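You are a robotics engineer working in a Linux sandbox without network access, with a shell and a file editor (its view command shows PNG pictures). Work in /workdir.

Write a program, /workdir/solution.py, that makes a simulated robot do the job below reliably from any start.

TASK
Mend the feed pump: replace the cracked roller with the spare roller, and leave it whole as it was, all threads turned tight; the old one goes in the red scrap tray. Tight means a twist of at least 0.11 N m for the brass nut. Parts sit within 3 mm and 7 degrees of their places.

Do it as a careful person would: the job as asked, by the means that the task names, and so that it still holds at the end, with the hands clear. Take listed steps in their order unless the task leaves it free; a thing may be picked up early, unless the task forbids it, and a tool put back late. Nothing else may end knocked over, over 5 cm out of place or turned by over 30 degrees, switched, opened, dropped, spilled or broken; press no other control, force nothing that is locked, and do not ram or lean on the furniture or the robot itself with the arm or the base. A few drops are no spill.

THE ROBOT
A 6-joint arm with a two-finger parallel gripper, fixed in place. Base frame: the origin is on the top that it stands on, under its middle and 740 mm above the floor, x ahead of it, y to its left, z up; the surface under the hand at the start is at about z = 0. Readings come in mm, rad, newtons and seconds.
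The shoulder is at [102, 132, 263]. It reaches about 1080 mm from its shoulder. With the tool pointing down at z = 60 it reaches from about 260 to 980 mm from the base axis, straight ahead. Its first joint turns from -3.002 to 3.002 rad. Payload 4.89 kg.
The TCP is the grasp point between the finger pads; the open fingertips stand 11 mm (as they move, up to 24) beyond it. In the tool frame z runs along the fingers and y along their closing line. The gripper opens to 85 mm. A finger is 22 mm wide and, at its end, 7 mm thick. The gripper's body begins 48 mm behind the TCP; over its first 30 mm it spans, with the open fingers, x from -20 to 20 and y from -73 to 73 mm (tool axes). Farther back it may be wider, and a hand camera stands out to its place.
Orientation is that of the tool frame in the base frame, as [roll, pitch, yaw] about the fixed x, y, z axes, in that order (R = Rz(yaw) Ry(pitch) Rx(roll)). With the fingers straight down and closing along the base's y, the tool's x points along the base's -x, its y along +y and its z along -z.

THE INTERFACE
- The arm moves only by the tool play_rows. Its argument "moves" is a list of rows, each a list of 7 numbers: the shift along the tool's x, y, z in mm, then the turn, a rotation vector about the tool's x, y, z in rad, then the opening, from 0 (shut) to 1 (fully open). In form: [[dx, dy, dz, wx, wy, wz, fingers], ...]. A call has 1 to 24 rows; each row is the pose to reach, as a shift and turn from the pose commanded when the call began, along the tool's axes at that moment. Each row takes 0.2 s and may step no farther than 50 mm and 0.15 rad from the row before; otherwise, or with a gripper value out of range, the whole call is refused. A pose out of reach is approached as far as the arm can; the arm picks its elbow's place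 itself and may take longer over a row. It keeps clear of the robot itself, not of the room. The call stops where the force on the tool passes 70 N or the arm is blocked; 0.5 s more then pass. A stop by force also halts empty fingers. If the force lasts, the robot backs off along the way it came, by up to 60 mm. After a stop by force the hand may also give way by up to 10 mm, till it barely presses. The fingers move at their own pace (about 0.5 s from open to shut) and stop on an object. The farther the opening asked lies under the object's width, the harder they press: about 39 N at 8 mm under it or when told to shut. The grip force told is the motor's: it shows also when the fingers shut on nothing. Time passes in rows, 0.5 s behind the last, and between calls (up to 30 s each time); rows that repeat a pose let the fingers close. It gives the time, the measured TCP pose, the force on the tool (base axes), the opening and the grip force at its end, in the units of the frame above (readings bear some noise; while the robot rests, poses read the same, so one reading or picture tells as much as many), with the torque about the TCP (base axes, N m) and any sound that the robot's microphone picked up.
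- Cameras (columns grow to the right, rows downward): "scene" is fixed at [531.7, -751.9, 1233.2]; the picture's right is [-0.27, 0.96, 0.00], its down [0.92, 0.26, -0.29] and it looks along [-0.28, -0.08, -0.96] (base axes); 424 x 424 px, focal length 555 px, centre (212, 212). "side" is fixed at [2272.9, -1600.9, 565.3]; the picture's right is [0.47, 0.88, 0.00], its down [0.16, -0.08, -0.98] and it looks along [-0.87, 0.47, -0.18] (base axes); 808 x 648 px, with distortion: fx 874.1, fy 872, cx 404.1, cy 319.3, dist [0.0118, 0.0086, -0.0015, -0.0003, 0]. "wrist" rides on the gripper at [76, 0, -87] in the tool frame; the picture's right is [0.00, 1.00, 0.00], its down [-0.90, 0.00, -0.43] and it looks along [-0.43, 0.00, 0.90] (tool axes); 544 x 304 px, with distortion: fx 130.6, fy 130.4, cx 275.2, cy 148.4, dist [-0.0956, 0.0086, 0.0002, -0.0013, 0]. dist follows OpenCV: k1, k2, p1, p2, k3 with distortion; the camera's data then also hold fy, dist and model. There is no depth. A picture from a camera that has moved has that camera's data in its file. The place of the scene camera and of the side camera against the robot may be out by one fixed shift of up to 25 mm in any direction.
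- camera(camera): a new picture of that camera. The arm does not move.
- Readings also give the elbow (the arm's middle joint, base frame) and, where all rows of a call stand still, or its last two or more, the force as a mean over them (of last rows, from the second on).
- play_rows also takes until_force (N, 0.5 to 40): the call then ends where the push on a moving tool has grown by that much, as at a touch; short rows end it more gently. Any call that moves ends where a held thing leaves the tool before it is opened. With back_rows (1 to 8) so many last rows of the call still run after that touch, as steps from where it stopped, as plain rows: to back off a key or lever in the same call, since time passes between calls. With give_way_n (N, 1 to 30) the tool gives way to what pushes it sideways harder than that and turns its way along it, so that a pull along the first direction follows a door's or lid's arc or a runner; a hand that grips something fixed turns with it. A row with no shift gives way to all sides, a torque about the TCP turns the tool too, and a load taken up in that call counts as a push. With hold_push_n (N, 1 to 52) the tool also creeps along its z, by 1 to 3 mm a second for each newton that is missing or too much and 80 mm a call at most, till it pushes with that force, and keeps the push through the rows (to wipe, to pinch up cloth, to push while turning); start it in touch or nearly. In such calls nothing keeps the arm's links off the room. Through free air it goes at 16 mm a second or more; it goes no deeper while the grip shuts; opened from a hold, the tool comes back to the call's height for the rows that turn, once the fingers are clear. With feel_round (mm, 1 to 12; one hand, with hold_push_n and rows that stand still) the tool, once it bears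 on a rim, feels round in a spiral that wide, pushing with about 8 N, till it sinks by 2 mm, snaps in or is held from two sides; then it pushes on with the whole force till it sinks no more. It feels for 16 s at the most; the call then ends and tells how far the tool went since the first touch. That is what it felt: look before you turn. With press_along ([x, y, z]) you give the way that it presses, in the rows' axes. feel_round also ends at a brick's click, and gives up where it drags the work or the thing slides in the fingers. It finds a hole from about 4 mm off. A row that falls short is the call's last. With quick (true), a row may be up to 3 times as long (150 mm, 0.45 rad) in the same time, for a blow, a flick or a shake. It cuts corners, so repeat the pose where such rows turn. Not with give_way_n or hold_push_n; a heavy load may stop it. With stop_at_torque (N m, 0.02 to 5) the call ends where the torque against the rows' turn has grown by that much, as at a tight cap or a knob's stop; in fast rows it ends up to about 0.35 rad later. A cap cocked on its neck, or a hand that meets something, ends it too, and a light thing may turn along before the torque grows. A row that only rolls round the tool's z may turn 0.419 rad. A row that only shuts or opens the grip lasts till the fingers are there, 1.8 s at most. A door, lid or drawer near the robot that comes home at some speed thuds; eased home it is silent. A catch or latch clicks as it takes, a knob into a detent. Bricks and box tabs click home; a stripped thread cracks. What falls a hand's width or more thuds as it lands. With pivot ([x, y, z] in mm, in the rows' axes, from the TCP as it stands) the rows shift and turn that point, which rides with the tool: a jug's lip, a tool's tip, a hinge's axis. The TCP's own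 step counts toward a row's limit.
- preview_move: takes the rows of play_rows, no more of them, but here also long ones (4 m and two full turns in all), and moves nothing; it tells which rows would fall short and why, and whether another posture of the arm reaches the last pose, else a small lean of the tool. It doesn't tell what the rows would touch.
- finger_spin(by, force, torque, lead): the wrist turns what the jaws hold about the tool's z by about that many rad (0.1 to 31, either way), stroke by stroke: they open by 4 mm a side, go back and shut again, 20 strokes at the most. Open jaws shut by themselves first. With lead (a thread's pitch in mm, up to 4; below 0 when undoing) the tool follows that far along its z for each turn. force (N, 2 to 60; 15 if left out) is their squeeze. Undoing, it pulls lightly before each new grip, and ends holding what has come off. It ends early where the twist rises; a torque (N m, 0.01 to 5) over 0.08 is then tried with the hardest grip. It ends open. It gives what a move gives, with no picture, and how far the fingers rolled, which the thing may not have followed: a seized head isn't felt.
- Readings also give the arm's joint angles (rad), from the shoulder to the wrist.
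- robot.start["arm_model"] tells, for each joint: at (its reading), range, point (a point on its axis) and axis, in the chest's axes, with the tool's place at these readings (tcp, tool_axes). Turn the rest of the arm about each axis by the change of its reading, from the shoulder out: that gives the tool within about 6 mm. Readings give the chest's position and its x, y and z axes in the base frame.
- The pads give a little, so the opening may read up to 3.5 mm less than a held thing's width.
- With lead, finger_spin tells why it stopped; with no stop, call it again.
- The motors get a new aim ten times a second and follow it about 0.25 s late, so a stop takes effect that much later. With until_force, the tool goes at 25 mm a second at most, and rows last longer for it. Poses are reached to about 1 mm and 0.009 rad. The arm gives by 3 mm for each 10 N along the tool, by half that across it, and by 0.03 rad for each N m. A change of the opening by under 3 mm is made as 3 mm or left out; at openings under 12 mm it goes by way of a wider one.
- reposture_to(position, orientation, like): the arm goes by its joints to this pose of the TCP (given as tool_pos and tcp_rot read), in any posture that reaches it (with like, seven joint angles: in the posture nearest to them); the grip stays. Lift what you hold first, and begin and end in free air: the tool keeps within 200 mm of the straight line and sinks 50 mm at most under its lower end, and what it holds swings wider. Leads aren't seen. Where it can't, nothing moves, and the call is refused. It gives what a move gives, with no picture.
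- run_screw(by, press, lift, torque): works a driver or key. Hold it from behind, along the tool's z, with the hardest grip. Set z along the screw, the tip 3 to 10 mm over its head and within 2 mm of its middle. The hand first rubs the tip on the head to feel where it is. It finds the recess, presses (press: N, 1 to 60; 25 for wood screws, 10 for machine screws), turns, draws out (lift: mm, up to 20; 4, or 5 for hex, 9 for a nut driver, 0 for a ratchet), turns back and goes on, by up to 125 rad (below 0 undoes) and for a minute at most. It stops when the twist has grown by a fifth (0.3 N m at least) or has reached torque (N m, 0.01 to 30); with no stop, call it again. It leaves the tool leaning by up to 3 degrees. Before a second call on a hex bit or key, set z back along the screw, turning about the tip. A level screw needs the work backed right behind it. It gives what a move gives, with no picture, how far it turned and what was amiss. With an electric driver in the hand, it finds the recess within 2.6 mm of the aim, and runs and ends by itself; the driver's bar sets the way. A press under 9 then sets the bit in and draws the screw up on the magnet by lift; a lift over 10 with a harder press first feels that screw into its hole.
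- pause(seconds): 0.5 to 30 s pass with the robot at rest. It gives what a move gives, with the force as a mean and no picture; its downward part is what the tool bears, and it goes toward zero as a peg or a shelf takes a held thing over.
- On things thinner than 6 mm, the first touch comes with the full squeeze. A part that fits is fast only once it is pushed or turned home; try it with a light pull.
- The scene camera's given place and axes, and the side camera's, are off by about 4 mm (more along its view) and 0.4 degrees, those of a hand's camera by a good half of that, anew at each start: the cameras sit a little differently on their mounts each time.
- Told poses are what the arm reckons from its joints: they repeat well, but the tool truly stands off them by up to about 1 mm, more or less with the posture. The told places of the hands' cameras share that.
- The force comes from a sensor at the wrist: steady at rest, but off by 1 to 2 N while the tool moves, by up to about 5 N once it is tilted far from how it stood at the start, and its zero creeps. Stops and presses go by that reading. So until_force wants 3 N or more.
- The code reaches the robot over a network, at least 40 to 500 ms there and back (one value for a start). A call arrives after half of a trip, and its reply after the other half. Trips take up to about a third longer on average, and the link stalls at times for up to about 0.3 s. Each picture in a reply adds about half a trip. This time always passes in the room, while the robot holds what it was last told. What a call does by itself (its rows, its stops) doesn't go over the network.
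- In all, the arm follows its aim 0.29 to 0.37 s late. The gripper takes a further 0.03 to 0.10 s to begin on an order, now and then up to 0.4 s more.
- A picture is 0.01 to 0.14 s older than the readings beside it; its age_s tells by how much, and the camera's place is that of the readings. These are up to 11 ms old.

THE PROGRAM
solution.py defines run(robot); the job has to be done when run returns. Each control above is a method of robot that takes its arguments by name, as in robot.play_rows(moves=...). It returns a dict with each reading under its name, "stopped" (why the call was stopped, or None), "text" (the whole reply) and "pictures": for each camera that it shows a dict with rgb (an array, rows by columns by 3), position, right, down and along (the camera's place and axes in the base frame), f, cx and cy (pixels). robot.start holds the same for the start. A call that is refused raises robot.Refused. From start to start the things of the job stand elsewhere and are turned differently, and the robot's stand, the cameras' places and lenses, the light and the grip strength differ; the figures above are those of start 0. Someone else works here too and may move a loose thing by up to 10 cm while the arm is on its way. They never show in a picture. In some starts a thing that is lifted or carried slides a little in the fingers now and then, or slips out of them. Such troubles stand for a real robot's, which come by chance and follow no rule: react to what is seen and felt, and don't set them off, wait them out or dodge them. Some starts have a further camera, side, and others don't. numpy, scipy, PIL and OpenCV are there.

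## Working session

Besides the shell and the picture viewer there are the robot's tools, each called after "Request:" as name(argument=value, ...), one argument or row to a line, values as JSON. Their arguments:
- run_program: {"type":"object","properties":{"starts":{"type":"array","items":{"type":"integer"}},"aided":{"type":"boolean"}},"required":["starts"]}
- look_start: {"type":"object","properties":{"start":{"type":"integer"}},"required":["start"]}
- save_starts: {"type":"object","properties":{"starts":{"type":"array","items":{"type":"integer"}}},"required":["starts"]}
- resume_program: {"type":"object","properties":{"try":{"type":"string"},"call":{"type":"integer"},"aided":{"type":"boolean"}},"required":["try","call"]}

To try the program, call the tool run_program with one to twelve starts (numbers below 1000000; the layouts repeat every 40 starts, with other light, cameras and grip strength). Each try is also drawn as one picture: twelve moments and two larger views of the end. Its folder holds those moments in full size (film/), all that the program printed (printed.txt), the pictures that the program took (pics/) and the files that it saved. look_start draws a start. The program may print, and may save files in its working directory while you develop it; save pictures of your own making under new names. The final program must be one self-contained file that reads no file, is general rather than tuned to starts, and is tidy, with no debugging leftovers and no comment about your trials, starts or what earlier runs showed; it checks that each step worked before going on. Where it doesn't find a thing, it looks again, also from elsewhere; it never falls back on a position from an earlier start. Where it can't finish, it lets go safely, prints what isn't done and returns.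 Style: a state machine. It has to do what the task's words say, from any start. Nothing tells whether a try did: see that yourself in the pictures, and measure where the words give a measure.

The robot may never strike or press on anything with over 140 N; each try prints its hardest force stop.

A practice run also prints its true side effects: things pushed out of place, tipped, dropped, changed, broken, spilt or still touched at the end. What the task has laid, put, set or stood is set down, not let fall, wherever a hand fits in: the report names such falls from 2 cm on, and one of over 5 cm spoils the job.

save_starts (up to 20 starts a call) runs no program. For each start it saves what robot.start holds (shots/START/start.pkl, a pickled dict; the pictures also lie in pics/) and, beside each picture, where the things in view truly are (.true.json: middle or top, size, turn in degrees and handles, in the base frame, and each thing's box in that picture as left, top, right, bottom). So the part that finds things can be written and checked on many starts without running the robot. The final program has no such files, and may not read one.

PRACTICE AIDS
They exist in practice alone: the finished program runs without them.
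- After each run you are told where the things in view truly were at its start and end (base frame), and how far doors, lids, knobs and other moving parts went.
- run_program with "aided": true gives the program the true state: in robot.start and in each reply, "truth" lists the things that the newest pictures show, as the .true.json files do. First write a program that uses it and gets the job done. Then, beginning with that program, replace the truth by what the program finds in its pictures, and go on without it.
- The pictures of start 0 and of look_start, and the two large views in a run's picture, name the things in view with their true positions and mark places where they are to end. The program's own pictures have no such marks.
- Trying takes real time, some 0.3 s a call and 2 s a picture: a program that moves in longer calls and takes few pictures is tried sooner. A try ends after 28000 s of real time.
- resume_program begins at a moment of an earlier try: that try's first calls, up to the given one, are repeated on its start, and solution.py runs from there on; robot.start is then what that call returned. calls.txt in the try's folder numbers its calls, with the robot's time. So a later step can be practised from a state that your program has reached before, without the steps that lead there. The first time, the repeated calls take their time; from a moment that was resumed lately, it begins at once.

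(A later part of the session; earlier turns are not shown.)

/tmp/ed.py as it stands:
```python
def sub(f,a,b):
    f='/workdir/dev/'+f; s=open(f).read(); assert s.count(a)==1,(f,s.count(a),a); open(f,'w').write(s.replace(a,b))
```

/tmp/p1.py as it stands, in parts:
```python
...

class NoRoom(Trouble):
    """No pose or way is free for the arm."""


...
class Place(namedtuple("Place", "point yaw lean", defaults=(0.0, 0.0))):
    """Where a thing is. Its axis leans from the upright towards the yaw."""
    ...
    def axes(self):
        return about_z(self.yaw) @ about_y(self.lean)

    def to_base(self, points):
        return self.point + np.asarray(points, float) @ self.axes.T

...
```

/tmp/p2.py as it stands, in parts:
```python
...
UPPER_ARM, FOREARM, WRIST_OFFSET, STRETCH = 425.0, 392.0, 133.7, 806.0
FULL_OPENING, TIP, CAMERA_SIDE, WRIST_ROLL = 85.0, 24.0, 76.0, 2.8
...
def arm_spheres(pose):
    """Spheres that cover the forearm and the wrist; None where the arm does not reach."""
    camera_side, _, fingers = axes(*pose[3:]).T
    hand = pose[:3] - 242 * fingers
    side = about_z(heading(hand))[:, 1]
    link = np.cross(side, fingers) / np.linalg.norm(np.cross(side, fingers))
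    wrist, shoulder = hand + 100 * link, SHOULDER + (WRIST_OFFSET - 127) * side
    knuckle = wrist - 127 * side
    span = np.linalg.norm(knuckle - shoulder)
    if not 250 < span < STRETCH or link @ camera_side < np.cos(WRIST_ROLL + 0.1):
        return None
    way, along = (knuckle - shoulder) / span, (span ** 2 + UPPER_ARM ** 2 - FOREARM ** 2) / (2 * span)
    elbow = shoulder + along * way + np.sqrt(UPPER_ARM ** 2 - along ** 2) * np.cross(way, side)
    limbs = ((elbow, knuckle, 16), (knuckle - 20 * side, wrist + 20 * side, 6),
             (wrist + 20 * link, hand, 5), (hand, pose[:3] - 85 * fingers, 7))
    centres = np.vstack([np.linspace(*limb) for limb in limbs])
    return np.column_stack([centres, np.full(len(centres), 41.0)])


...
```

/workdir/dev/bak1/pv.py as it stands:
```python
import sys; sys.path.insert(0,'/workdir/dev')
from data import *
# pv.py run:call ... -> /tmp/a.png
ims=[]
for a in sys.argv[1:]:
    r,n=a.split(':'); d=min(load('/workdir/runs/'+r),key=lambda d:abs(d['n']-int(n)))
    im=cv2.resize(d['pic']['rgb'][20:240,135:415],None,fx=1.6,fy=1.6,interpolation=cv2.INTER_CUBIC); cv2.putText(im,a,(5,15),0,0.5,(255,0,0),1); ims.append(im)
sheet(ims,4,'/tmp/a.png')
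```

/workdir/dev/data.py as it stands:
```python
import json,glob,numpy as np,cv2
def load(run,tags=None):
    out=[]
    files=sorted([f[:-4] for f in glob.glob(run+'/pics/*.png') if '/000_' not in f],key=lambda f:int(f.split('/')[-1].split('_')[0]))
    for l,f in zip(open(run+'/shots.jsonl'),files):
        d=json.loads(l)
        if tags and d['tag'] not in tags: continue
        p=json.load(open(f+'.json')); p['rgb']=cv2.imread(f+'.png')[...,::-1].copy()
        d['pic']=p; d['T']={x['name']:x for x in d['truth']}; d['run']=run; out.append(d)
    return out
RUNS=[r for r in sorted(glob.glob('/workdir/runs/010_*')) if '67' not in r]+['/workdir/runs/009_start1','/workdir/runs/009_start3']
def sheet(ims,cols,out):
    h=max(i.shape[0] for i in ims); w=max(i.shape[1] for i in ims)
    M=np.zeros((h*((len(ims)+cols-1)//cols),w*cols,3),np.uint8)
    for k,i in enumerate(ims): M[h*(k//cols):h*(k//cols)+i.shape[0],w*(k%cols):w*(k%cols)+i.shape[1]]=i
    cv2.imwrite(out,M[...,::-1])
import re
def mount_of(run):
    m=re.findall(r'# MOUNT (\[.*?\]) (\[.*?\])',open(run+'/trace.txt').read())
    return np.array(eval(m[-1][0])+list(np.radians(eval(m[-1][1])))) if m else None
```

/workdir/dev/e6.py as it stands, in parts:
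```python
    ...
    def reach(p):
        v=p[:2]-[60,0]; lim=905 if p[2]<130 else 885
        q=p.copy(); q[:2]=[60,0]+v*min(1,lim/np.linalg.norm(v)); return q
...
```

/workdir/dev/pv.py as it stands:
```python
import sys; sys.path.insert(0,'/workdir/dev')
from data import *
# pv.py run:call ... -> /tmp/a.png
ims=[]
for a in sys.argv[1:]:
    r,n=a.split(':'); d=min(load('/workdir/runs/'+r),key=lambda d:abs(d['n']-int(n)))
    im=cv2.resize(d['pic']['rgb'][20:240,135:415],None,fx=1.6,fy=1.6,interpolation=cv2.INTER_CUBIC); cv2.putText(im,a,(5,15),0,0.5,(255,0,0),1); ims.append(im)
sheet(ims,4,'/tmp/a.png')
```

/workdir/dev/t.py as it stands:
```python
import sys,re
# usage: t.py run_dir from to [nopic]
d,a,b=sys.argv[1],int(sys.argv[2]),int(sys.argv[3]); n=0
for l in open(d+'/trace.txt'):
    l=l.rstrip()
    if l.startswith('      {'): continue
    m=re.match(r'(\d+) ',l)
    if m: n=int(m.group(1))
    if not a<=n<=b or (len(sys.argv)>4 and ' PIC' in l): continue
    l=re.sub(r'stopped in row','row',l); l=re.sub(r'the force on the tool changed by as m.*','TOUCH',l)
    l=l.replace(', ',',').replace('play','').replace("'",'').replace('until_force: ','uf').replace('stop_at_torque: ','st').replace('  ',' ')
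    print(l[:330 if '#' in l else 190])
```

```bash
cd /workdir && python3 dev/t.py runs/025_start24 286 306 | cut -c1-170; python3 dev/t.py runs/025_start15 336 343 | cut -c1-170;  python3 dev/k.py 025_start18 nut | grep "DROP\|thread\|tight\|\]t[0-9]" | cut -c1-200 | tail -14
```

```text
286 1 t496 p[163.2,-760.1,158.2] F[0.0,0.0,-0.4] Tz0.02 w22.1 J-0.058 T0.01
287 6 t498 p[162.6,-760.4,148.3] F[-0.2,-0.3,-0.3] Tz0.02 w22.1 J-0.058 T0.00
288 6 t500 p[161.9,-759.1,148.4] F[0.3,0.0,0.0] Tz-0.01 w22.1 J-0.059 T0.00
289 6 t503 p[162.9,-759.8,148.2] F[0.0,-0.1,0.2] Tz0.0 w22.1 J-0.063 T0.00
290 6 t505 p[162.4,-758.9,148.3] F[-0.2,-0.4,-0.1] Tz0.0 w22.1 J-0.056 T0.00
291 13 {uf6} t507 p[162.2,-758.9,139.8] F[-0.2,-0.1,0.2] Tz0.02 w22.1 J-0.056 T0.00 row 8: TOUCH
292 3 t509 p[162.2,-758.9,139.8] F[-0.19,0.35,2.13] Tz0.02 w22.1 J-0.056 T0.00
293 8 t511 p[162.0,-759.0,139.8] F[0.0,0.4,2.6] Tz0.01 w22.1 J-2.806 T0.01
294 16 {st0.12} t515 p[163.5,-758.6,136.7] F[4.2,-0.9,-0.8] Tz0.0 w22.1 J2.806 T0.00
295 4 t517 p[162.0,-759.0,142.6] F[0.2,-0.08,-1.09] Tz0.01 w22.1 J2.808 T0.00
296 3 t518 p[162.2,-759.0,139.6] F[0.15,1.21,3.87] Tz0.0 w22.1 J2.806 T0.00
297 16 t522 p[163.4,-759.2,137.1] F[3.1,0.0,-0.5] Tz0.0 w22.1 J-2.803 T0.01
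298 16 {st0.12} t527 p[163.4,-759.0,136.5] F[3.6,-0.1,0.0] Tz0.0 w22.1 J2.796 T0.01
299 4 t528 p[162.1,-759.1,142.1] F[0.16,0.08,-1.08] Tz-0.02 w22.1 J2.801 T0.00
300 3 t530 p[162.0,-759.1,139.5] F[-0.17,1.59,4.52] Tz0.0 w22.1 J2.8 T0.00
301 15 t534 p[163.5,-759.0,136.8] F[3.4,-0.8,-0.7] Tz-0.01 w22.1 J-2.801 T0.00
302 16 {st0.12} t538 p[163.4,-758.7,135.8] F[4.4,-0.3,0.5] Tz-0.02 w22.1 J2.801 T0.01
303 4 t540 p[161.9,-759.0,141.0] F[0.52,-0.1,-1.06] Tz-0.02 w22.1 J2.803 T0.01
304 3 t541 p[161.9,-759.1,139.5] F[0.04,1.78,5.17] Tz0.01 w22.1 J2.801 T0.01
305 16 t546 p[163.6,-759.1,136.1] F[3.0,0.1,-1.1] Tz-0.02 w22.1 J-2.8 T0.01
  # TROUBLE the nut does not take the thread
  # STATE recover
306 4 t547 p[162.3,-758.4,158.8] F[-0.1,0.4,-1.4] Tz-0.02 w22.1 J-2.793 T0.01
  # > set_down
336 1 t556 p[772.4,-21.3,95.6] F[0.4,0.0,1.1] Tz-0.04 w14.8 J-0.489 T0.70
337 24 {uf4} t561 p[772.1,-21.4,60.5] F[0.6,-0.8,0.4] Tz-0.12 w14.8 J-0.489 T0.70
338 14 {uf4} t563 p[772.4,-21.7,55.5] F[0.7,-0.2,0.3] Tz-0.09 w14.8 J-0.489 T0.70 row 6: TOUCH
339 18 {hold_push_n: 10,press_along: [-0.6419202651402073,0.005055021576160584,0.7667547325965388]} t568 p[803.7,-4.1,49.9] F[1.6,-0.6,5.2] Tz-0.02 w14.8 J-0.466 T0.70
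340 2 t569 p[803.6,-4.1,49.8] F[0.58,0.01,0.47] Tz-0.04 w31.6 J-0.466 T0.70
341 5 t571 p[829.1,8.7,89.0] F[0.5,-0.1,-0.4] Tz-0.05 w31.6 J-0.459 T0.69
  # TROUBLE there is no room for the arm
  # STATE recover
342 3 t574 p[828.7,10.2,89.8] F[0.3,-0.4,0.3] Tz-0.1 w31.6 J-0.461 T0.69
343 3 t575 p[828.8,9.9,91.2] F[0.3,-1.0,-0.2] Tz-0.12 w31.6 J-0.457 T0.69
  # TROUBLE the arm fell short of its goal
  # STATE recover
173 h[-2,-87,156]  0.0:.17/.85 3.1:.21/.81 PICK (179 touch [-8,-34,109]) SET_ <183 DROP retainer [-3.0, -14.0, 141.0]> <183 arm stopped on its way (the held t>
232 h[1,-21,156]  ake:.29/.98 <242 DROP cracked_roller [70.0, -29.0, > <242 arm stopped on its way (the held t>
278 h[-93,-112,62]  ake:.49/.84 <284 DROP spare_roller [-89.0, -116.0, > <284 arm stopped on its way (the held t>
349 h[-143,-36,58]  ake:.34/1.00 <356 DROP brass_nut [-83.0, -25.0, 96.0> <356 arm stopped on its way (the held t>
360 h[-4,-57,341] [-111,-33,7]t0
373 h[-111,-32,59]  ake:.45/1.00 <381 DROP brass_nut [-96.0, -32.0, 100.> <381 arm stopped on its way (the held t>
397 h[-132,-70,59]  ake:.34/1.00 (406 touch [0,2,139]) <420 nut does not take the thread> SET_ (425 touch [-143,-36,28])
438 h[-142,-36,58]  ake:.34/1.00 (450 touch [0,1,129]) <464 nut does not take the thread> SET_ (469 touch [-143,-36,24])
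473 h[-3,-57,340] [-143,-36,7]t180
482 h[-142,-35,59]  ake:.34/1.00 (494 touch [0,2,129]) (511 touch [0,2,125]) <521 nut does not come tight>
524 h[-4,-57,339] [0,1,109]t180
531 h[0,2,166]  ake:.28/1.00 <548 nut does not take the thread> SET_ (553 touch [-143,-36,28])
557 h[-4,-57,340] [-143,-36,7]t180
602 h[0,-73,153] [0,2,109]t180 eat:.37/1.00
```

```bash
cd /workdir && python3 dev/t.py runs/025_start24 268 285 | cut -c1-150 | grep "# M\|nut\["; echo; python3 dev/t.py runs/025_start18 448 456 | cut -c1-150; echo ...; python3 dev/t.py runs/025_start18 575 602 | cut -c1-190; python3 dev/pv.py 025_start24:275 025_start24:279 025_start18:345 025_start18:349  025_start18:478 025_start18:482 025_start18:602 025_start20:430
```

```text
  # M locate0.0 brass_nut e0.52 c1.00 d[-1.2,-2.0,0.0] err [79.5,-18.9,-0.5] T180
  # M locate1.6 brass_nut e0.25 c0.96 d[-3.0,0.0,0.0] err [77.7,-16.9,4.0] T180
  # M take brass_nut e0.39 c1.00 d[-0.2,-0.7,0.0] err [79.4,-19.6,-0.5] T180

448 6 t897 p[165.3,-757.9,147.7] F[-0.3,0.2,1.1] Tz0.01 w21.3 J-0.047 T0.00 nut[-0.1,-0.3,19.7]y-134t180
449 6 t900 p[165.5,-758.8,148.2] F[0.0,-0.1,0.3] Tz-0.01 w21.3 J-0.056 T0.00 nut[-0.2,0.5,19.2]y-134t180
450 13 {uf6} t903 p[165.4,-758.6,129.2] F[-0.5,-0.3,0.8] Tz0.0 w21.3 J-0.058 T0.00 nut[-0.3,-0.4,19.2]y-134t180 row 13: TOUCH
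451 3 t905 p[165.4,-758.6,129.2] F[-0.52,0.04,2.82] Tz0.0 w21.3 J-0.058 T0.00 nut[-0.3,-0.4,19.2]y-134t180
452 8 t908 p[165.7,-758.8,129.1] F[0.3,0.5,4.4] Tz-0.03 w21.3 J-2.8 T0.00 nut[-0.9,0.1,19.1]y23t180
453 15 {st0.12} t912 p[165.5,-759.0,128.3] F[-0.8,0.1,5.2] Tz-0.01 w21.3 J2.803 T0.01 nut[-1.2,0.1,18.3]y63t179
454 4 t914 p[165.3,-758.8,131.8] F[-0.2,0.07,-0.02] Tz-0.02 w21.3 J2.803 T0.00 nut[-0.9,0.0,18.8]y63t179
455 3 t916 p[165.6,-759.1,128.1] F[-0.24,0.1,3.48] Tz-0.02 w21.3 J2.803 T0.00 nut[-1.3,0.2,18.1]y63t180
456 16 t920 p[165.6,-758.9,128.1] F[-0.2,0.2,3.5] Tz-0.02 w21.3 J-2.803 T0.00 nut[-1.0,0.0,18.1]y24t180
...
575 6 t1514 p[165.0,-757.6,148.5] F[-0.2,-0.9,0.6] Tz-0.02 w21.3 J-0.047 T0.00 nut[-0.4,0.0,20.5]y-134t180
576 13 {uf6} t1518 p[164.8,-757.8,129.3] F[0.2,-0.3,1.4] Tz-0.01 w21.3 J-0.047 T0.00 nut[-0.2,0.2,19.3]y-134t180 row 13: TOUCH
577 3 t1519 p[164.8,-757.8,129.3] F[0.34,0.45,3.32] Tz0.0 w21.3 J-0.047 T0.00 nut[-0.2,0.2,19.3]y-134t180
578 8 t1522 p[165.1,-758.8,129.4] F[-1.2,-3.1,2.2] Tz-0.03 w21.3 J-2.803 T0.00 nut[-0.8,0.4,19.4]y23t180
579 16 {st0.12} t1526 p[165.6,-759.0,127.8] F[1.5,-3.2,2.0] Tz-0.01 w21.3 J2.808 T0.00 nut[-1.1,0.3,17.8]y62t180
580 4 t1528 p[165.4,-758.8,131.3] F[1.23,-4.72,-1.55] Tz-0.02 w21.3 J2.808 T0.00 nut[-0.9,0.1,18.3]y62t180
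581 3 t1530 p[165.4,-759.1,127.9] F[1.13,-4.12,1.14] Tz-0.02 w21.3 J2.808 T0.00 nut[-1.2,-0.0,17.9]y62t180
582 2 t1532 p[165.4,-759.1,127.6] F[-0.11,-0.05,0.38] Tz-0.01 w32.5 J2.812 T0.00 nut[-1.2,-0.0,18.6]y62t180
583 16 t1536 p[165.0,-757.9,126.7] F[0.4,-0.1,0.2] Tz-0.02 w32.5 J-2.813 T0.00 nut[0.1,-0.0,17.7]y62t180
584 2 t1538 p[165.0,-757.9,126.8] F[0.44,-0.01,0.9] Tz-0.02 w21.6 J-2.812 T0.00 nut[0.1,-0.0,16.8]y62t180
585 16 {st0.12} t1542 p[164.7,-758.3,126.7] F[-0.1,-0.5,3.1] Tz0.02 w21.6 J2.806 T0.00 nut[-0.2,-0.4,16.7]y100t180
586 2 t1544 p[164.6,-758.0,126.2] F[0.0,-0.47,0.62] Tz-0.01 w31.6 J2.806 T0.00 nut[0.1,-0.4,17.2]y100t180
587 16 t1548 p[164.7,-758.0,126.5] F[0.5,-0.3,0.7] Tz0.0 w31.6 J-2.801 T0.00 nut[-0.2,-0.3,17.5]y100t180
588 2 t1550 p[164.6,-757.9,126.5] F[0.61,-0.28,0.74] Tz-0.03 w22.1 J-2.801 T0.00 nut[-0.1,-0.4,16.5]y100t180
589 16 {st0.12} t1554 p[164.8,-758.1,126.3] F[0.2,-1.2,2.8] Tz-0.01 w22.1 J2.8 T0.00 nut[-0.1,-0.2,16.3]y139t180
590 2 t1555 p[164.7,-758.1,125.0] F[0.26,-0.83,0.34] Tz-0.01 w31.6 J2.8 T0.00 nut[-0.0,-0.3,16.0]y139t180
591 15 t1560 p[164.7,-758.0,124.6] F[-0.2,-0.1,0.5] Tz-0.01 w31.6 J-2.8 T0.00 nut[-0.1,-0.3,15.6]y139t180 ret[5.5,-2.6,29.6]y-1t0
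592 2 t1561 p[164.8,-758.2,126.1] F[-0.06,0.01,2.18] Tz-0.01 w21.6 J-2.798 T0.00 nut[-0.3,-0.1,15.1]y140t179
593 15 {st0.12} t1566 p[164.6,-758.0,126.4] F[0.1,0.1,6.0] Tz0.0 w21.6 J2.803 T0.00 nut[0.1,-0.3,15.4]y179t180
594 2 t1568 p[164.5,-757.8,126.5] F[0.4,-0.54,0.23] Tz-0.01 w31.9 J2.808 T0.01 nut[0.3,-0.3,17.5]y178t180
595 16 t1572 p[164.6,-758.1,123.8] F[0.0,-0.1,1.4] Tz-0.01 w31.9 J-2.81 T0.00 nut[-0.2,-0.3,14.8]y178t180 ret[5.4,-2.5,28.8]y0t0
596 2 t1574 p[164.9,-758.1,124.1] F[0.41,-0.27,1.31] Tz-0.01 w21.6 J-2.817 T0.00 nut[-0.1,-0.1,14.1]y-180t180 ret[5.5,-2.2,29.1]y1t0
597 16 {st0.12} t1575 p[165.4,-758.3,124.1] F[0.3,-1.0,0.4] Tz-0.19 w22.1 J-2.728 T0.00 nut[-0.1,0.5,14.1]y175t180 ret[5.4,-2.1,29.1]y2t0 row 2: the torque grew by the amount asked; the comm
598 fing0 {by: 8,force: 25,torque: 0.18,lead: 1.0} t1588 p[165.8,-757.9,124.0] F[-0.57,-0.53,0.32] Tz-0.01 w33.6 J-2.398 T0.00 nut[0.7,0.5,15.0]y154t180 ret[4.9,-3.6,29.0]y0t0 the twist at t
599 2 t1589 p[165.8,-757.9,124.0] F[-0.56,-0.55,0.32] Tz-0.01 w33.6 J-2.398 T0.00 nut[0.7,0.5,15.0]y154t180 ret[4.9,-3.6,29.0]y0t0
600 3 t1591 p[165.7,-757.8,156.4] F[0.0,-0.7,0.3] Tz-0.02 w33.6 J-2.398 T0.00
601 20 t1596 p[164.6,-833.4,153.3] F[-0.5,-0.2,0.1] Tz-0.01 w33.6 J-0.028 T0.00
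602 PIC insert
  # M in_seat brass_nut e0.37 c1.00 d[0.1,0.1,0.0] err [0.2,0.6,1.5] T180
  # STATE fit_cover
```

View /tmp/a.png

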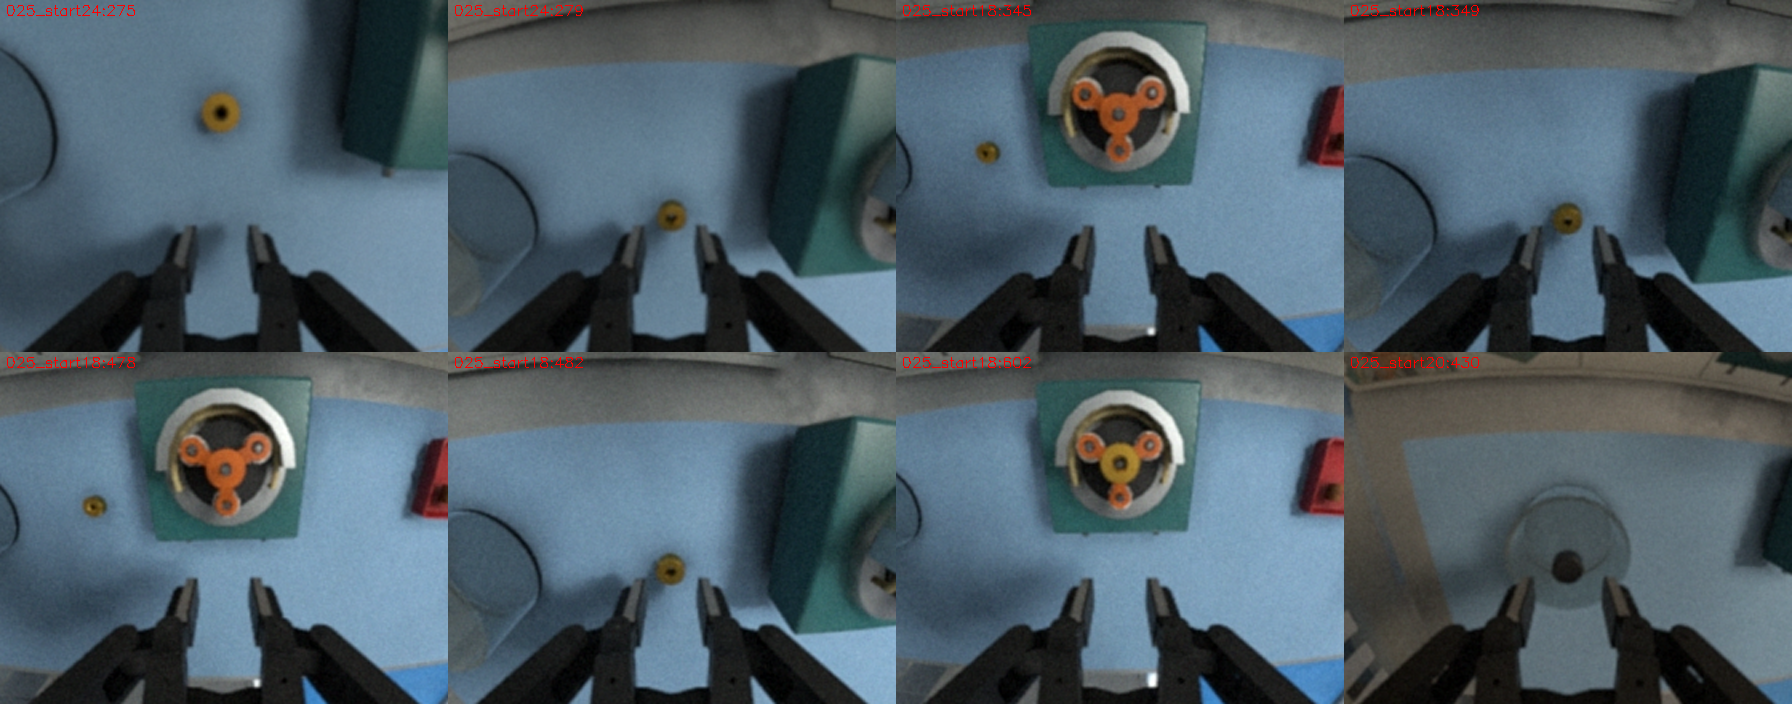

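```bash
cd /workdir && grep "# M" runs/025_start24/trace.txt | grep "sight\|in_seat\|check_grasp" | cut -c1-110 | tail -22; python3 dev/pv.py 025_start24:266 025_start24:271 025_start24:273 025_start24:335; grep -n "PIC" runs/025_start24/trace.txt | sed -n 50,62p | tr '\n' ' '
```

```text
   # M sight cover e0.24 c1.00 d[1.0, -3.4, 0.0] err [-2.0, -1.4, 0.0]
   # M sight cover e0.51 c1.00 d[1.2, 1.0, 0.0] err [-0.8, -0.4, 0.0]
   # M sight brass_nut e0.55 c1.00 d[-1.0, 0.8, 0.0] err [-0.8, -0.6, 0.5]
   # M in_seat brass_nut e0.32 c0.00 d[2.4, 0.1, 0.0] err [221.6, 21.5, 103.5] T180
   # M sight retainer e0.32 c1.00 d[2.8, -0.5, 0.0] err [-0.9, 0.1, 0.0] yaw -1.6
   # M in_seat retainer e0.32 c1.00 d[2.8, -0.6, 0.0] err [-1.2, 0.5, 0.0] yaw -0.3
   # M sight retainer e0.30 c1.00 d[2.9, -0.9, 0.0] err [-1.1, 0.3, 0.0] yaw -0.2
   # M in_seat retainer e0.20 c0.25 d[3.0, -0.4, 0.0] err [113.1, 66.2, 87.0] yaw 17.2
   # M sight rotor e0.51 c0.98 d[2.3, -0.5, 0.0] err [-1.9, 0.6, 0.0] yaw 0.5
   # M in_seat cracked_roller e0.12 c0.00 d[-6.8, 5.2, 0.0] err [-102.6, 16.8, 67.0] T180
   # M sight rotor e0.49 c0.98 d[2.1, -1.9, 0.0] err [-1.8, 0.6, 0.0] yaw 0.2
   # M in_seat spare_roller e0.55 c0.97 d[-0.3, -0.2, 0.0] err [22.9, 100.4, 67.0]
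   # M sight rotor e0.51 c0.97 d[-0.0, -0.2, 0.0] err [-1.8, 0.5, 0.0] yaw -0.1
   # M check_grasp retainer e0.16 c0.80 d[0.0, 0.0, -2.8] err [112.6, 65.7, 128.6] yaw 16.7
   # M in_seat retainer e0.24 c1.00 d[-1.0, 0.2, 0.0] err [111.4, 66.2, 87.0] yaw 17.9
   # M sight retainer e0.25 c1.00 d[-0.7, 0.2, 0.0] err [111.6, 66.3, 87.0] yaw 19.0
   # M in_seat brass_nut e0.31 c0.00 d[1.8, -1.5, 0.0] err [221.2, 20.2, 103.5] T180
   # M sight retainer e0.27 c1.00 d[2.0, -0.9, 0.0] err [111.7, 66.3, 87.0] yaw 19.7
   # M sight retainer e0.28 c1.00 d[1.8, -1.1, 0.0] err [111.4, 66.2, 87.0] yaw 19.8
   # M sight retainer e0.31 c1.00 d[2.2, -0.8, 0.0] err [111.6, 66.4, 87.0] yaw 19.7
   # M sight retainer e0.26 c1.00 d[1.8, -0.3, 0.0] err [111.4, 66.1, 87.0] yaw 18.2
   # M sight retainer e0.28 c1.00 d[1.8, -1.0, 0.0] err [111.2, 66.2, 87.0] yaw 19.7
329:234 PIC fit_retainer 336:237 PIC take 348:248 PIC take 357:255 PIC insert 361:257 PIC fit_nut 364:259 PIC fit_nut 371:262 PIC take 387:276 PIC set_down 394:279 PIC take 435:312 PIC recover 437:314 PIC recover 441:316 PIC search 443:318 PIC search 
```

View /tmp/a.png

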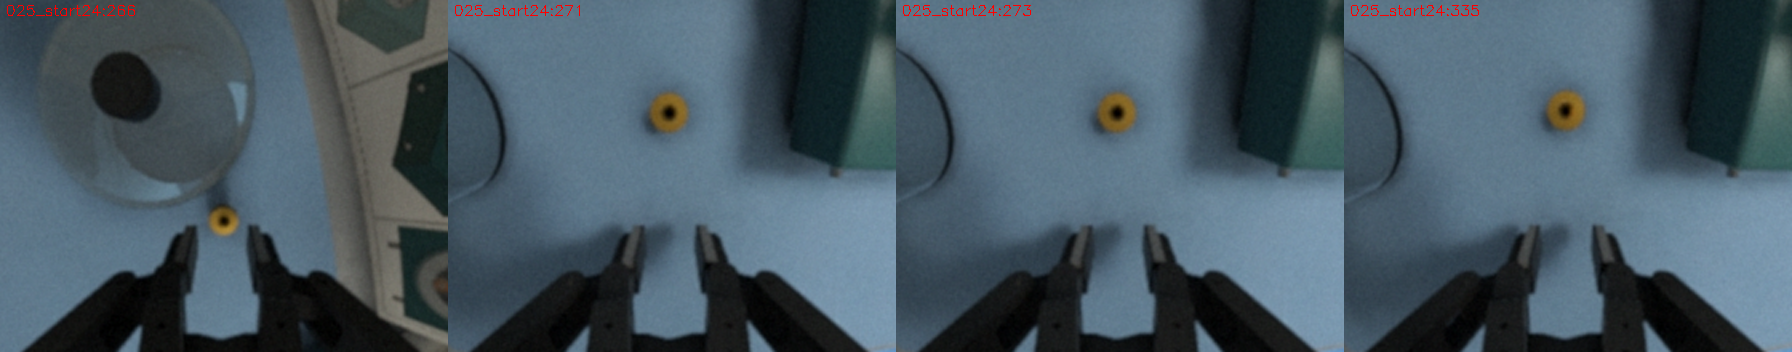

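```bash
cd /workdir && python3 - <<'E'
exec(open('/tmp/ed.py').read())
sub('p1.py','''class NoRoom(Trouble):
    """No pose or way is free for the arm."""
''','''class NoRoom(Trouble):
    """No pose or way is free for the arm, or it does not reach that far."""
''')
sub('p1.py','''    def to_base(self, points):''','''    def end_towards(self, way):
        """This place or the one with the ends swapped, whichever has its axis nearer to a way."""
        return self if self.axes[:, 2] @ way >= 0 else Place(self.point, self.yaw + np.pi, np.pi - self.lean)

    def to_base(self, points):''')
# reach
sub('p2.py','''    """Spheres that cover the forearm and the wrist; None where the arm does not reach."""''','''    """Spheres that cover the forearm and the wrist, and by how much the arm is overstretched;
    None where it cannot take the pose at all."""''')
sub('p2.py','''    if not 250 < span < STRETCH or link @ camera_side < np.cos(WRIST_ROLL + 0.1):
        return None
    way, along = (knuckle - shoulder) / span, (span ** 2 + UPPER_ARM ** 2 - FOREARM ** 2) / (2 * span)
''','''    if not 250 < span < STRETCH + 24 or link @ camera_side < np.cos(WRIST_ROLL + 0.1):
        return None
    way, along = (knuckle - shoulder) / span, min((span ** 2 + UPPER_ARM ** 2 - FOREARM ** 2) / (2 * span), UPPER_ARM)
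''')
sub('p2.py','''    return np.column_stack([centres, np.full(len(centres), 41.0)])
''','''    return np.column_stack([centres, np.full(len(centres), 41.0)]), max(span - STRETCH, 0)
''')
E
grep -n "arm_spheres" dev/*.py; grep -c "stop_at_torque" runs/019_*/trace.txt | tr '\n' ' '; sed -n 1,200p dev/sim.py | cut -c1-220
```

```text
dev/p2.py:60:def arm_spheres(pose):
dev/p2.py:335:            arm = arm_spheres(pose)
dev/sim.py:27:            a=arm_spheres(p); f=sys._getframe(1); names=[]
runs/019_start1001/trace.txt:6 runs/019_start1003/trace.txt:6 runs/019_start1005/trace.txt:6 runs/019_start1025/trace.txt:6 runs/019_start1027/trace.txt:6 runs/019_start1029/trace.txt:6 runs/019_start1031/trace.txt:6 runs/019_start1032/trace.txt:6 runs/019_start1034/trace.txt:6 runs/019_start1036/trace.txt:6 runs/019_start1037/trace.txt:6 runs/019_start1039/trace.txt:6 """offline: the Job with a kinematic arm and perfect sight.  sim.py first last [moved-probability] [seed]"""
import sys,time,json,io,contextlib,traceback
exec(open('/tmp/final.py').read())
np.set_printoptions(suppress=True,linewidth=200,precision=2)
FOOT={4:20,10:41,1:43,29:53,38:54}
import os
LYING=os.environ.get('LYING')
class W: pass
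def things(s): return {x['name']:x for x in json.load(open(f'/workdir/shots/{s}/pics/000_scene.true.json'))['things']}
def caller(n=2): return sys._getframe(n).f_code.co_name
class FakeRobot:
    class Refused(Exception): pass
class Arm(Arm):
    def __init__(s,robot):
        s.opening=85.; s._w=85.; s.unloaded=0; s.heard=''; s.aim_at(tool_pose(np.array([598.,-29,353]),0.)); s.held=None
    position=property(lambda s:s.pose[:3].copy()); width=property(lambda s:s._w); push=0
    roll=property(lambda s:heading(s.pose)+np.pi-s.pose[3])
    def adopt_reading(s): pass
    def follow(s,poses,**o):
        W.rows+=len(poses)+3
        for p in poses:
            s.aim_at(p); J=W.job; B=J.bench
            if s.held:
                q=s.held.place(p).point; d=apart(q,W.at[s.held.part].point); W.at[s.held.part]=s.held.place(p)
                if q[2]-s.held.part.rest()>60: W.high[s.held.part.name[:3]]=round(W.high.get(s.held.part.name[:3],0)+d)
            if not B: continue
            a=arm_spheres(p); f=sys._getframe(1); names=[]
            while f and f.f_code.co_name!='run': names.append(f.f_code.co_name); f=f.f_back
            tag=('/'.join(n for n in names[::-1] if n not in('move','travel'))[-50:],B.frame.to_own(p[:3]).round().astype(int).tolist(),round(float(wrap(p[3]-B.facing)),1),round(float(p[4]),2))
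            if a is None: W.far=tag; continue
            keep=B.loose; B.loose={}
            g=(B.distance(a[:,:3])-41).min()
            if g<W.arm[0]: W.arm=(round(g),tag)
            h=hand_spheres(p,s._w)
            B.loose={k:v for k,v in W.at.items() if apart(v.point,W.F.point)>40 and apart(v.point,p)>(40 if k is not COVER else 90)}
            if apart(p,W.F.point)>45:
                g=(B.distance(h[:,:3])-h[:,3]).min()
                if g<W.hand[0]: W.hand=(round(g),tag)
            B.loose=keep
    def align(s,goal): s.follow(line(s.pose,raised(goal,8),30)+[goal])
    def lower(s,goal,force,step=2.):
        who=caller()
        goal=raised(goal,{'set_down':sys._getframe(1).f_locals.get('doubt'),'insert':4+0.6*force}.get(who,0))
        s.follow(line(s.pose,goal,8)); return who!='take'
    def drag(s,by,f): s.dragged=True
    def press(s,f): s.heard+='snap'
    def tug(s): return caller()!='unscrew'
    def grip(s,o):
        s.opening=o; s._w=o; s.held=None; W.rows+=5
        if not o:
            part=sys._getframe(1).f_locals.get('part',NUT); s._w=getattr(sys._getframe(1).f_locals.get('grasp'),'width',22)
            s.held=sys._getframe(1).f_locals.get('grasp') or W.job.grasp; s.dragged=False
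        elif caller()=='set_down':
            g=sys._getframe(1).f_locals['grasp']; part=g.part; ax=(axes(*s.pose[3:])@g.axes)[:,2]; lean=np.arccos(np.clip(ax[2],-1,1)); q=W.at[part]
            if part in (SPARE,CRACKED,NUT): lean=QUARTER*(min(lean,np.pi-lean)>0.66)
            elif part is COVER: lean=0 if lean<0.8 else QUARTER if lean<1.95 else np.pi
            else: lean=0 if lean<1.1 or s.dragged else np.pi
            W.at[part]=Place(level(q.point,W.job.bench.floor(q.point)+part.rest(lean)),np.arctan2(ax[1],ax[0]) if lean==QUARTER else q.yaw,lean)
            W.parks.append((part.name[:3],*W.F.to_own(W.at[part].point)[:2].round().astype(int).tolist(),*(['L'] if lean else [])))
        return s._w
    def roll_to(s,roll,pitch=0,**o): s.follow(line(s.pose,s.pose-[0,0,0,roll-s.roll,0],10)); return True
    def tighten(s,t): s.held=None; s.aim_at(raised(s.pose,-6)); return True
class FakeView:
    def __init__(s): s.picture=None
    def project(s,p): return p
    def colour_at(s,c,p): return np.eye(3)[W.pin][:,None]
Job.look=lambda s,c=None:FakeView()
def find_pump(s): s.look_from_high(W.F.point); return W.F
Job.find_pump=find_pump
def match(view,part,guess,reach,swing=0,ways=None):
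    if part.name=='rotor': return Sighting(part,guess,.5,1)
    t=W.at[part]
    if t.lean<0.01: t=t._replace(lean=0.0)
    if not part.symmetry and not t.lean: t=t._replace(yaw=guess.yaw)
    elif part.symmetry: t=t._replace(yaw=guess.yaw+wrap(t.yaw-guess.yaw,part.symmetry))
    return Sighting(part,t,.5,1) if apart(t.point,guess.point)<reach+2 else Sighting(part,guess,0,0)
def match_loose(view,part,point,floor,reach): return match(view,part,Place(point),reach)
solve_mount=lambda s,h:(NO_CORRECTION,0)
spot_tray=lambda *a:W.F.to_base([270,-5,0]); fit_pump=lambda *a:W.F
def measure_card(s,v): s.card_foot=W.foot
Bench.measure_card=measure_card
Bench.likely_spots=lambda s,v,part,h:[W.at[part].point]
_fetch=Job.fetch
def fetch(s,part,**k):
    if part not in W.moved and W.rng.random()<W.p:
        for _ in range(200):
            if LYING:
                q=W.F.to_base([W.rng.normal(-50,130) if part is not COVER else W.rng.normal(-230,80),W.rng.normal(-40,90) if part is not COVER else W.rng.normal(-10,50),0]); lean=W.rng.choice(part.leans) if W.rng.random(
            else: q=W.at[part].point+about_z(W.rng.uniform(0,7))@[W.rng.uniform(50,100),0,0]; lean=0.
            pl=Place(level(q,part.rest(lean)),W.rng.uniform(0,6.28),lean); ok=True
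            for fx,fy,r,top in part.footprint(pl):
                f=np.array([fx,fy,0]); x,y,_=W.F.to_own(f); r+=3 if LYING else 12
                ok&=bool(-320<y<(W.foot if x<-60 else 95)-r+(15 if LYING and part is COVER else 0) and (abs(x)>65+r or not -76-r<y<60+r) and apart(f,W.F.to_base([270,-5,0]))>60+r and all(apart(f,v.point)>r+k.spread for k
            if ok:
                x,y,_=W.F.to_own(q); W.at[part]=pl; W.parks.append(('MOVED',part.name[:3],int(x),int(y),*([round(lean,1),round(wrap(pl.yaw-W.F.yaw),1)] if lean else []))); break
    W.moved.add(part); _fetch(s,part,**k)
Job.fetch=fetch
_pg=Bench.plan_grasp
def pg(s,part,place):
    r=_pg(s,part,place)
    if r[1][4] or abs(wrap(r[1][3]-s.facing))>0.6: W.parks.append((f'G{part.name[:3]}',round(wrap(r[1][3]-s.facing),1),round(r[1][4],2)))
    return r
Bench.plan_grasp=pg
_best=Bench.best
def best(s,o,room):
    try: return _best(s,o,room)
    except Trouble:
        W.fail.append(caller()+'<'+caller(3)+'<'+caller(4)); W.dbg.append(dict(sys._getframe(1).f_locals)); raise
Bench.best=best
def sim(s,p=0,seed=0):
    T=things(s); c=level(T['pump cover']['centre']); yaw=np.radians(T['pump cover']['yaw'])
    W.F=Place(c,yaw); W.foot=FOOT.get(s,62); W.rng=np.random.default_rng(s+100*seed); W.p=p; W.moved=set(); W.pin=s%3
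    W.at={k:Place(level(c,k.seat),yaw) for k in (COVER,NUT,RETAINER)}
    W.at[CRACKED]=Place(W.F.to_base(PINS[W.pin]+77*UP),yaw); W.at[SPARE]=Place(np.array(T['spare roller']['centre'],float))
    W.arm=W.hand=(99,); W.far=None; W.parks=[]; W.fail=[]; W.dbg=[]; W.rows=0; W.high={}
    W.job=Job(FakeRobot()); out=io.StringIO(); t0=time.time()
    with contextlib.redirect_stdout(out): W.job.run()
    W.t=time.time()-t0; W.out=out.getvalue().strip().split('\n')
    return W.out[-1].startswith('The pump')
if __name__=='__main__':
    a=sys.argv; p=float(a[2]) if len(a)>2 else 0; verbose=len(a)>4
    for seed in eval(a[3]) if len(a)>3 else [0]:
      for s in eval(a[1]):
        ok=sim(s,p,seed)
        bad=not ok or len(W.out)>1 or W.arm[0]<6 or W.hand[0]<2 or W.far
        if bad or verbose:
            print(f'{s}/{seed}','ok' if ok else 'FAIL',W.fail[:2] or '',f'{W.t:.0f}s',' '.join(','.join(map(str,x)) for x in W.parks[max([0]+[i for i,x in enumerate(W.parks) if x[0]=='MOVED' and not verbose]):][:(99 if v
```

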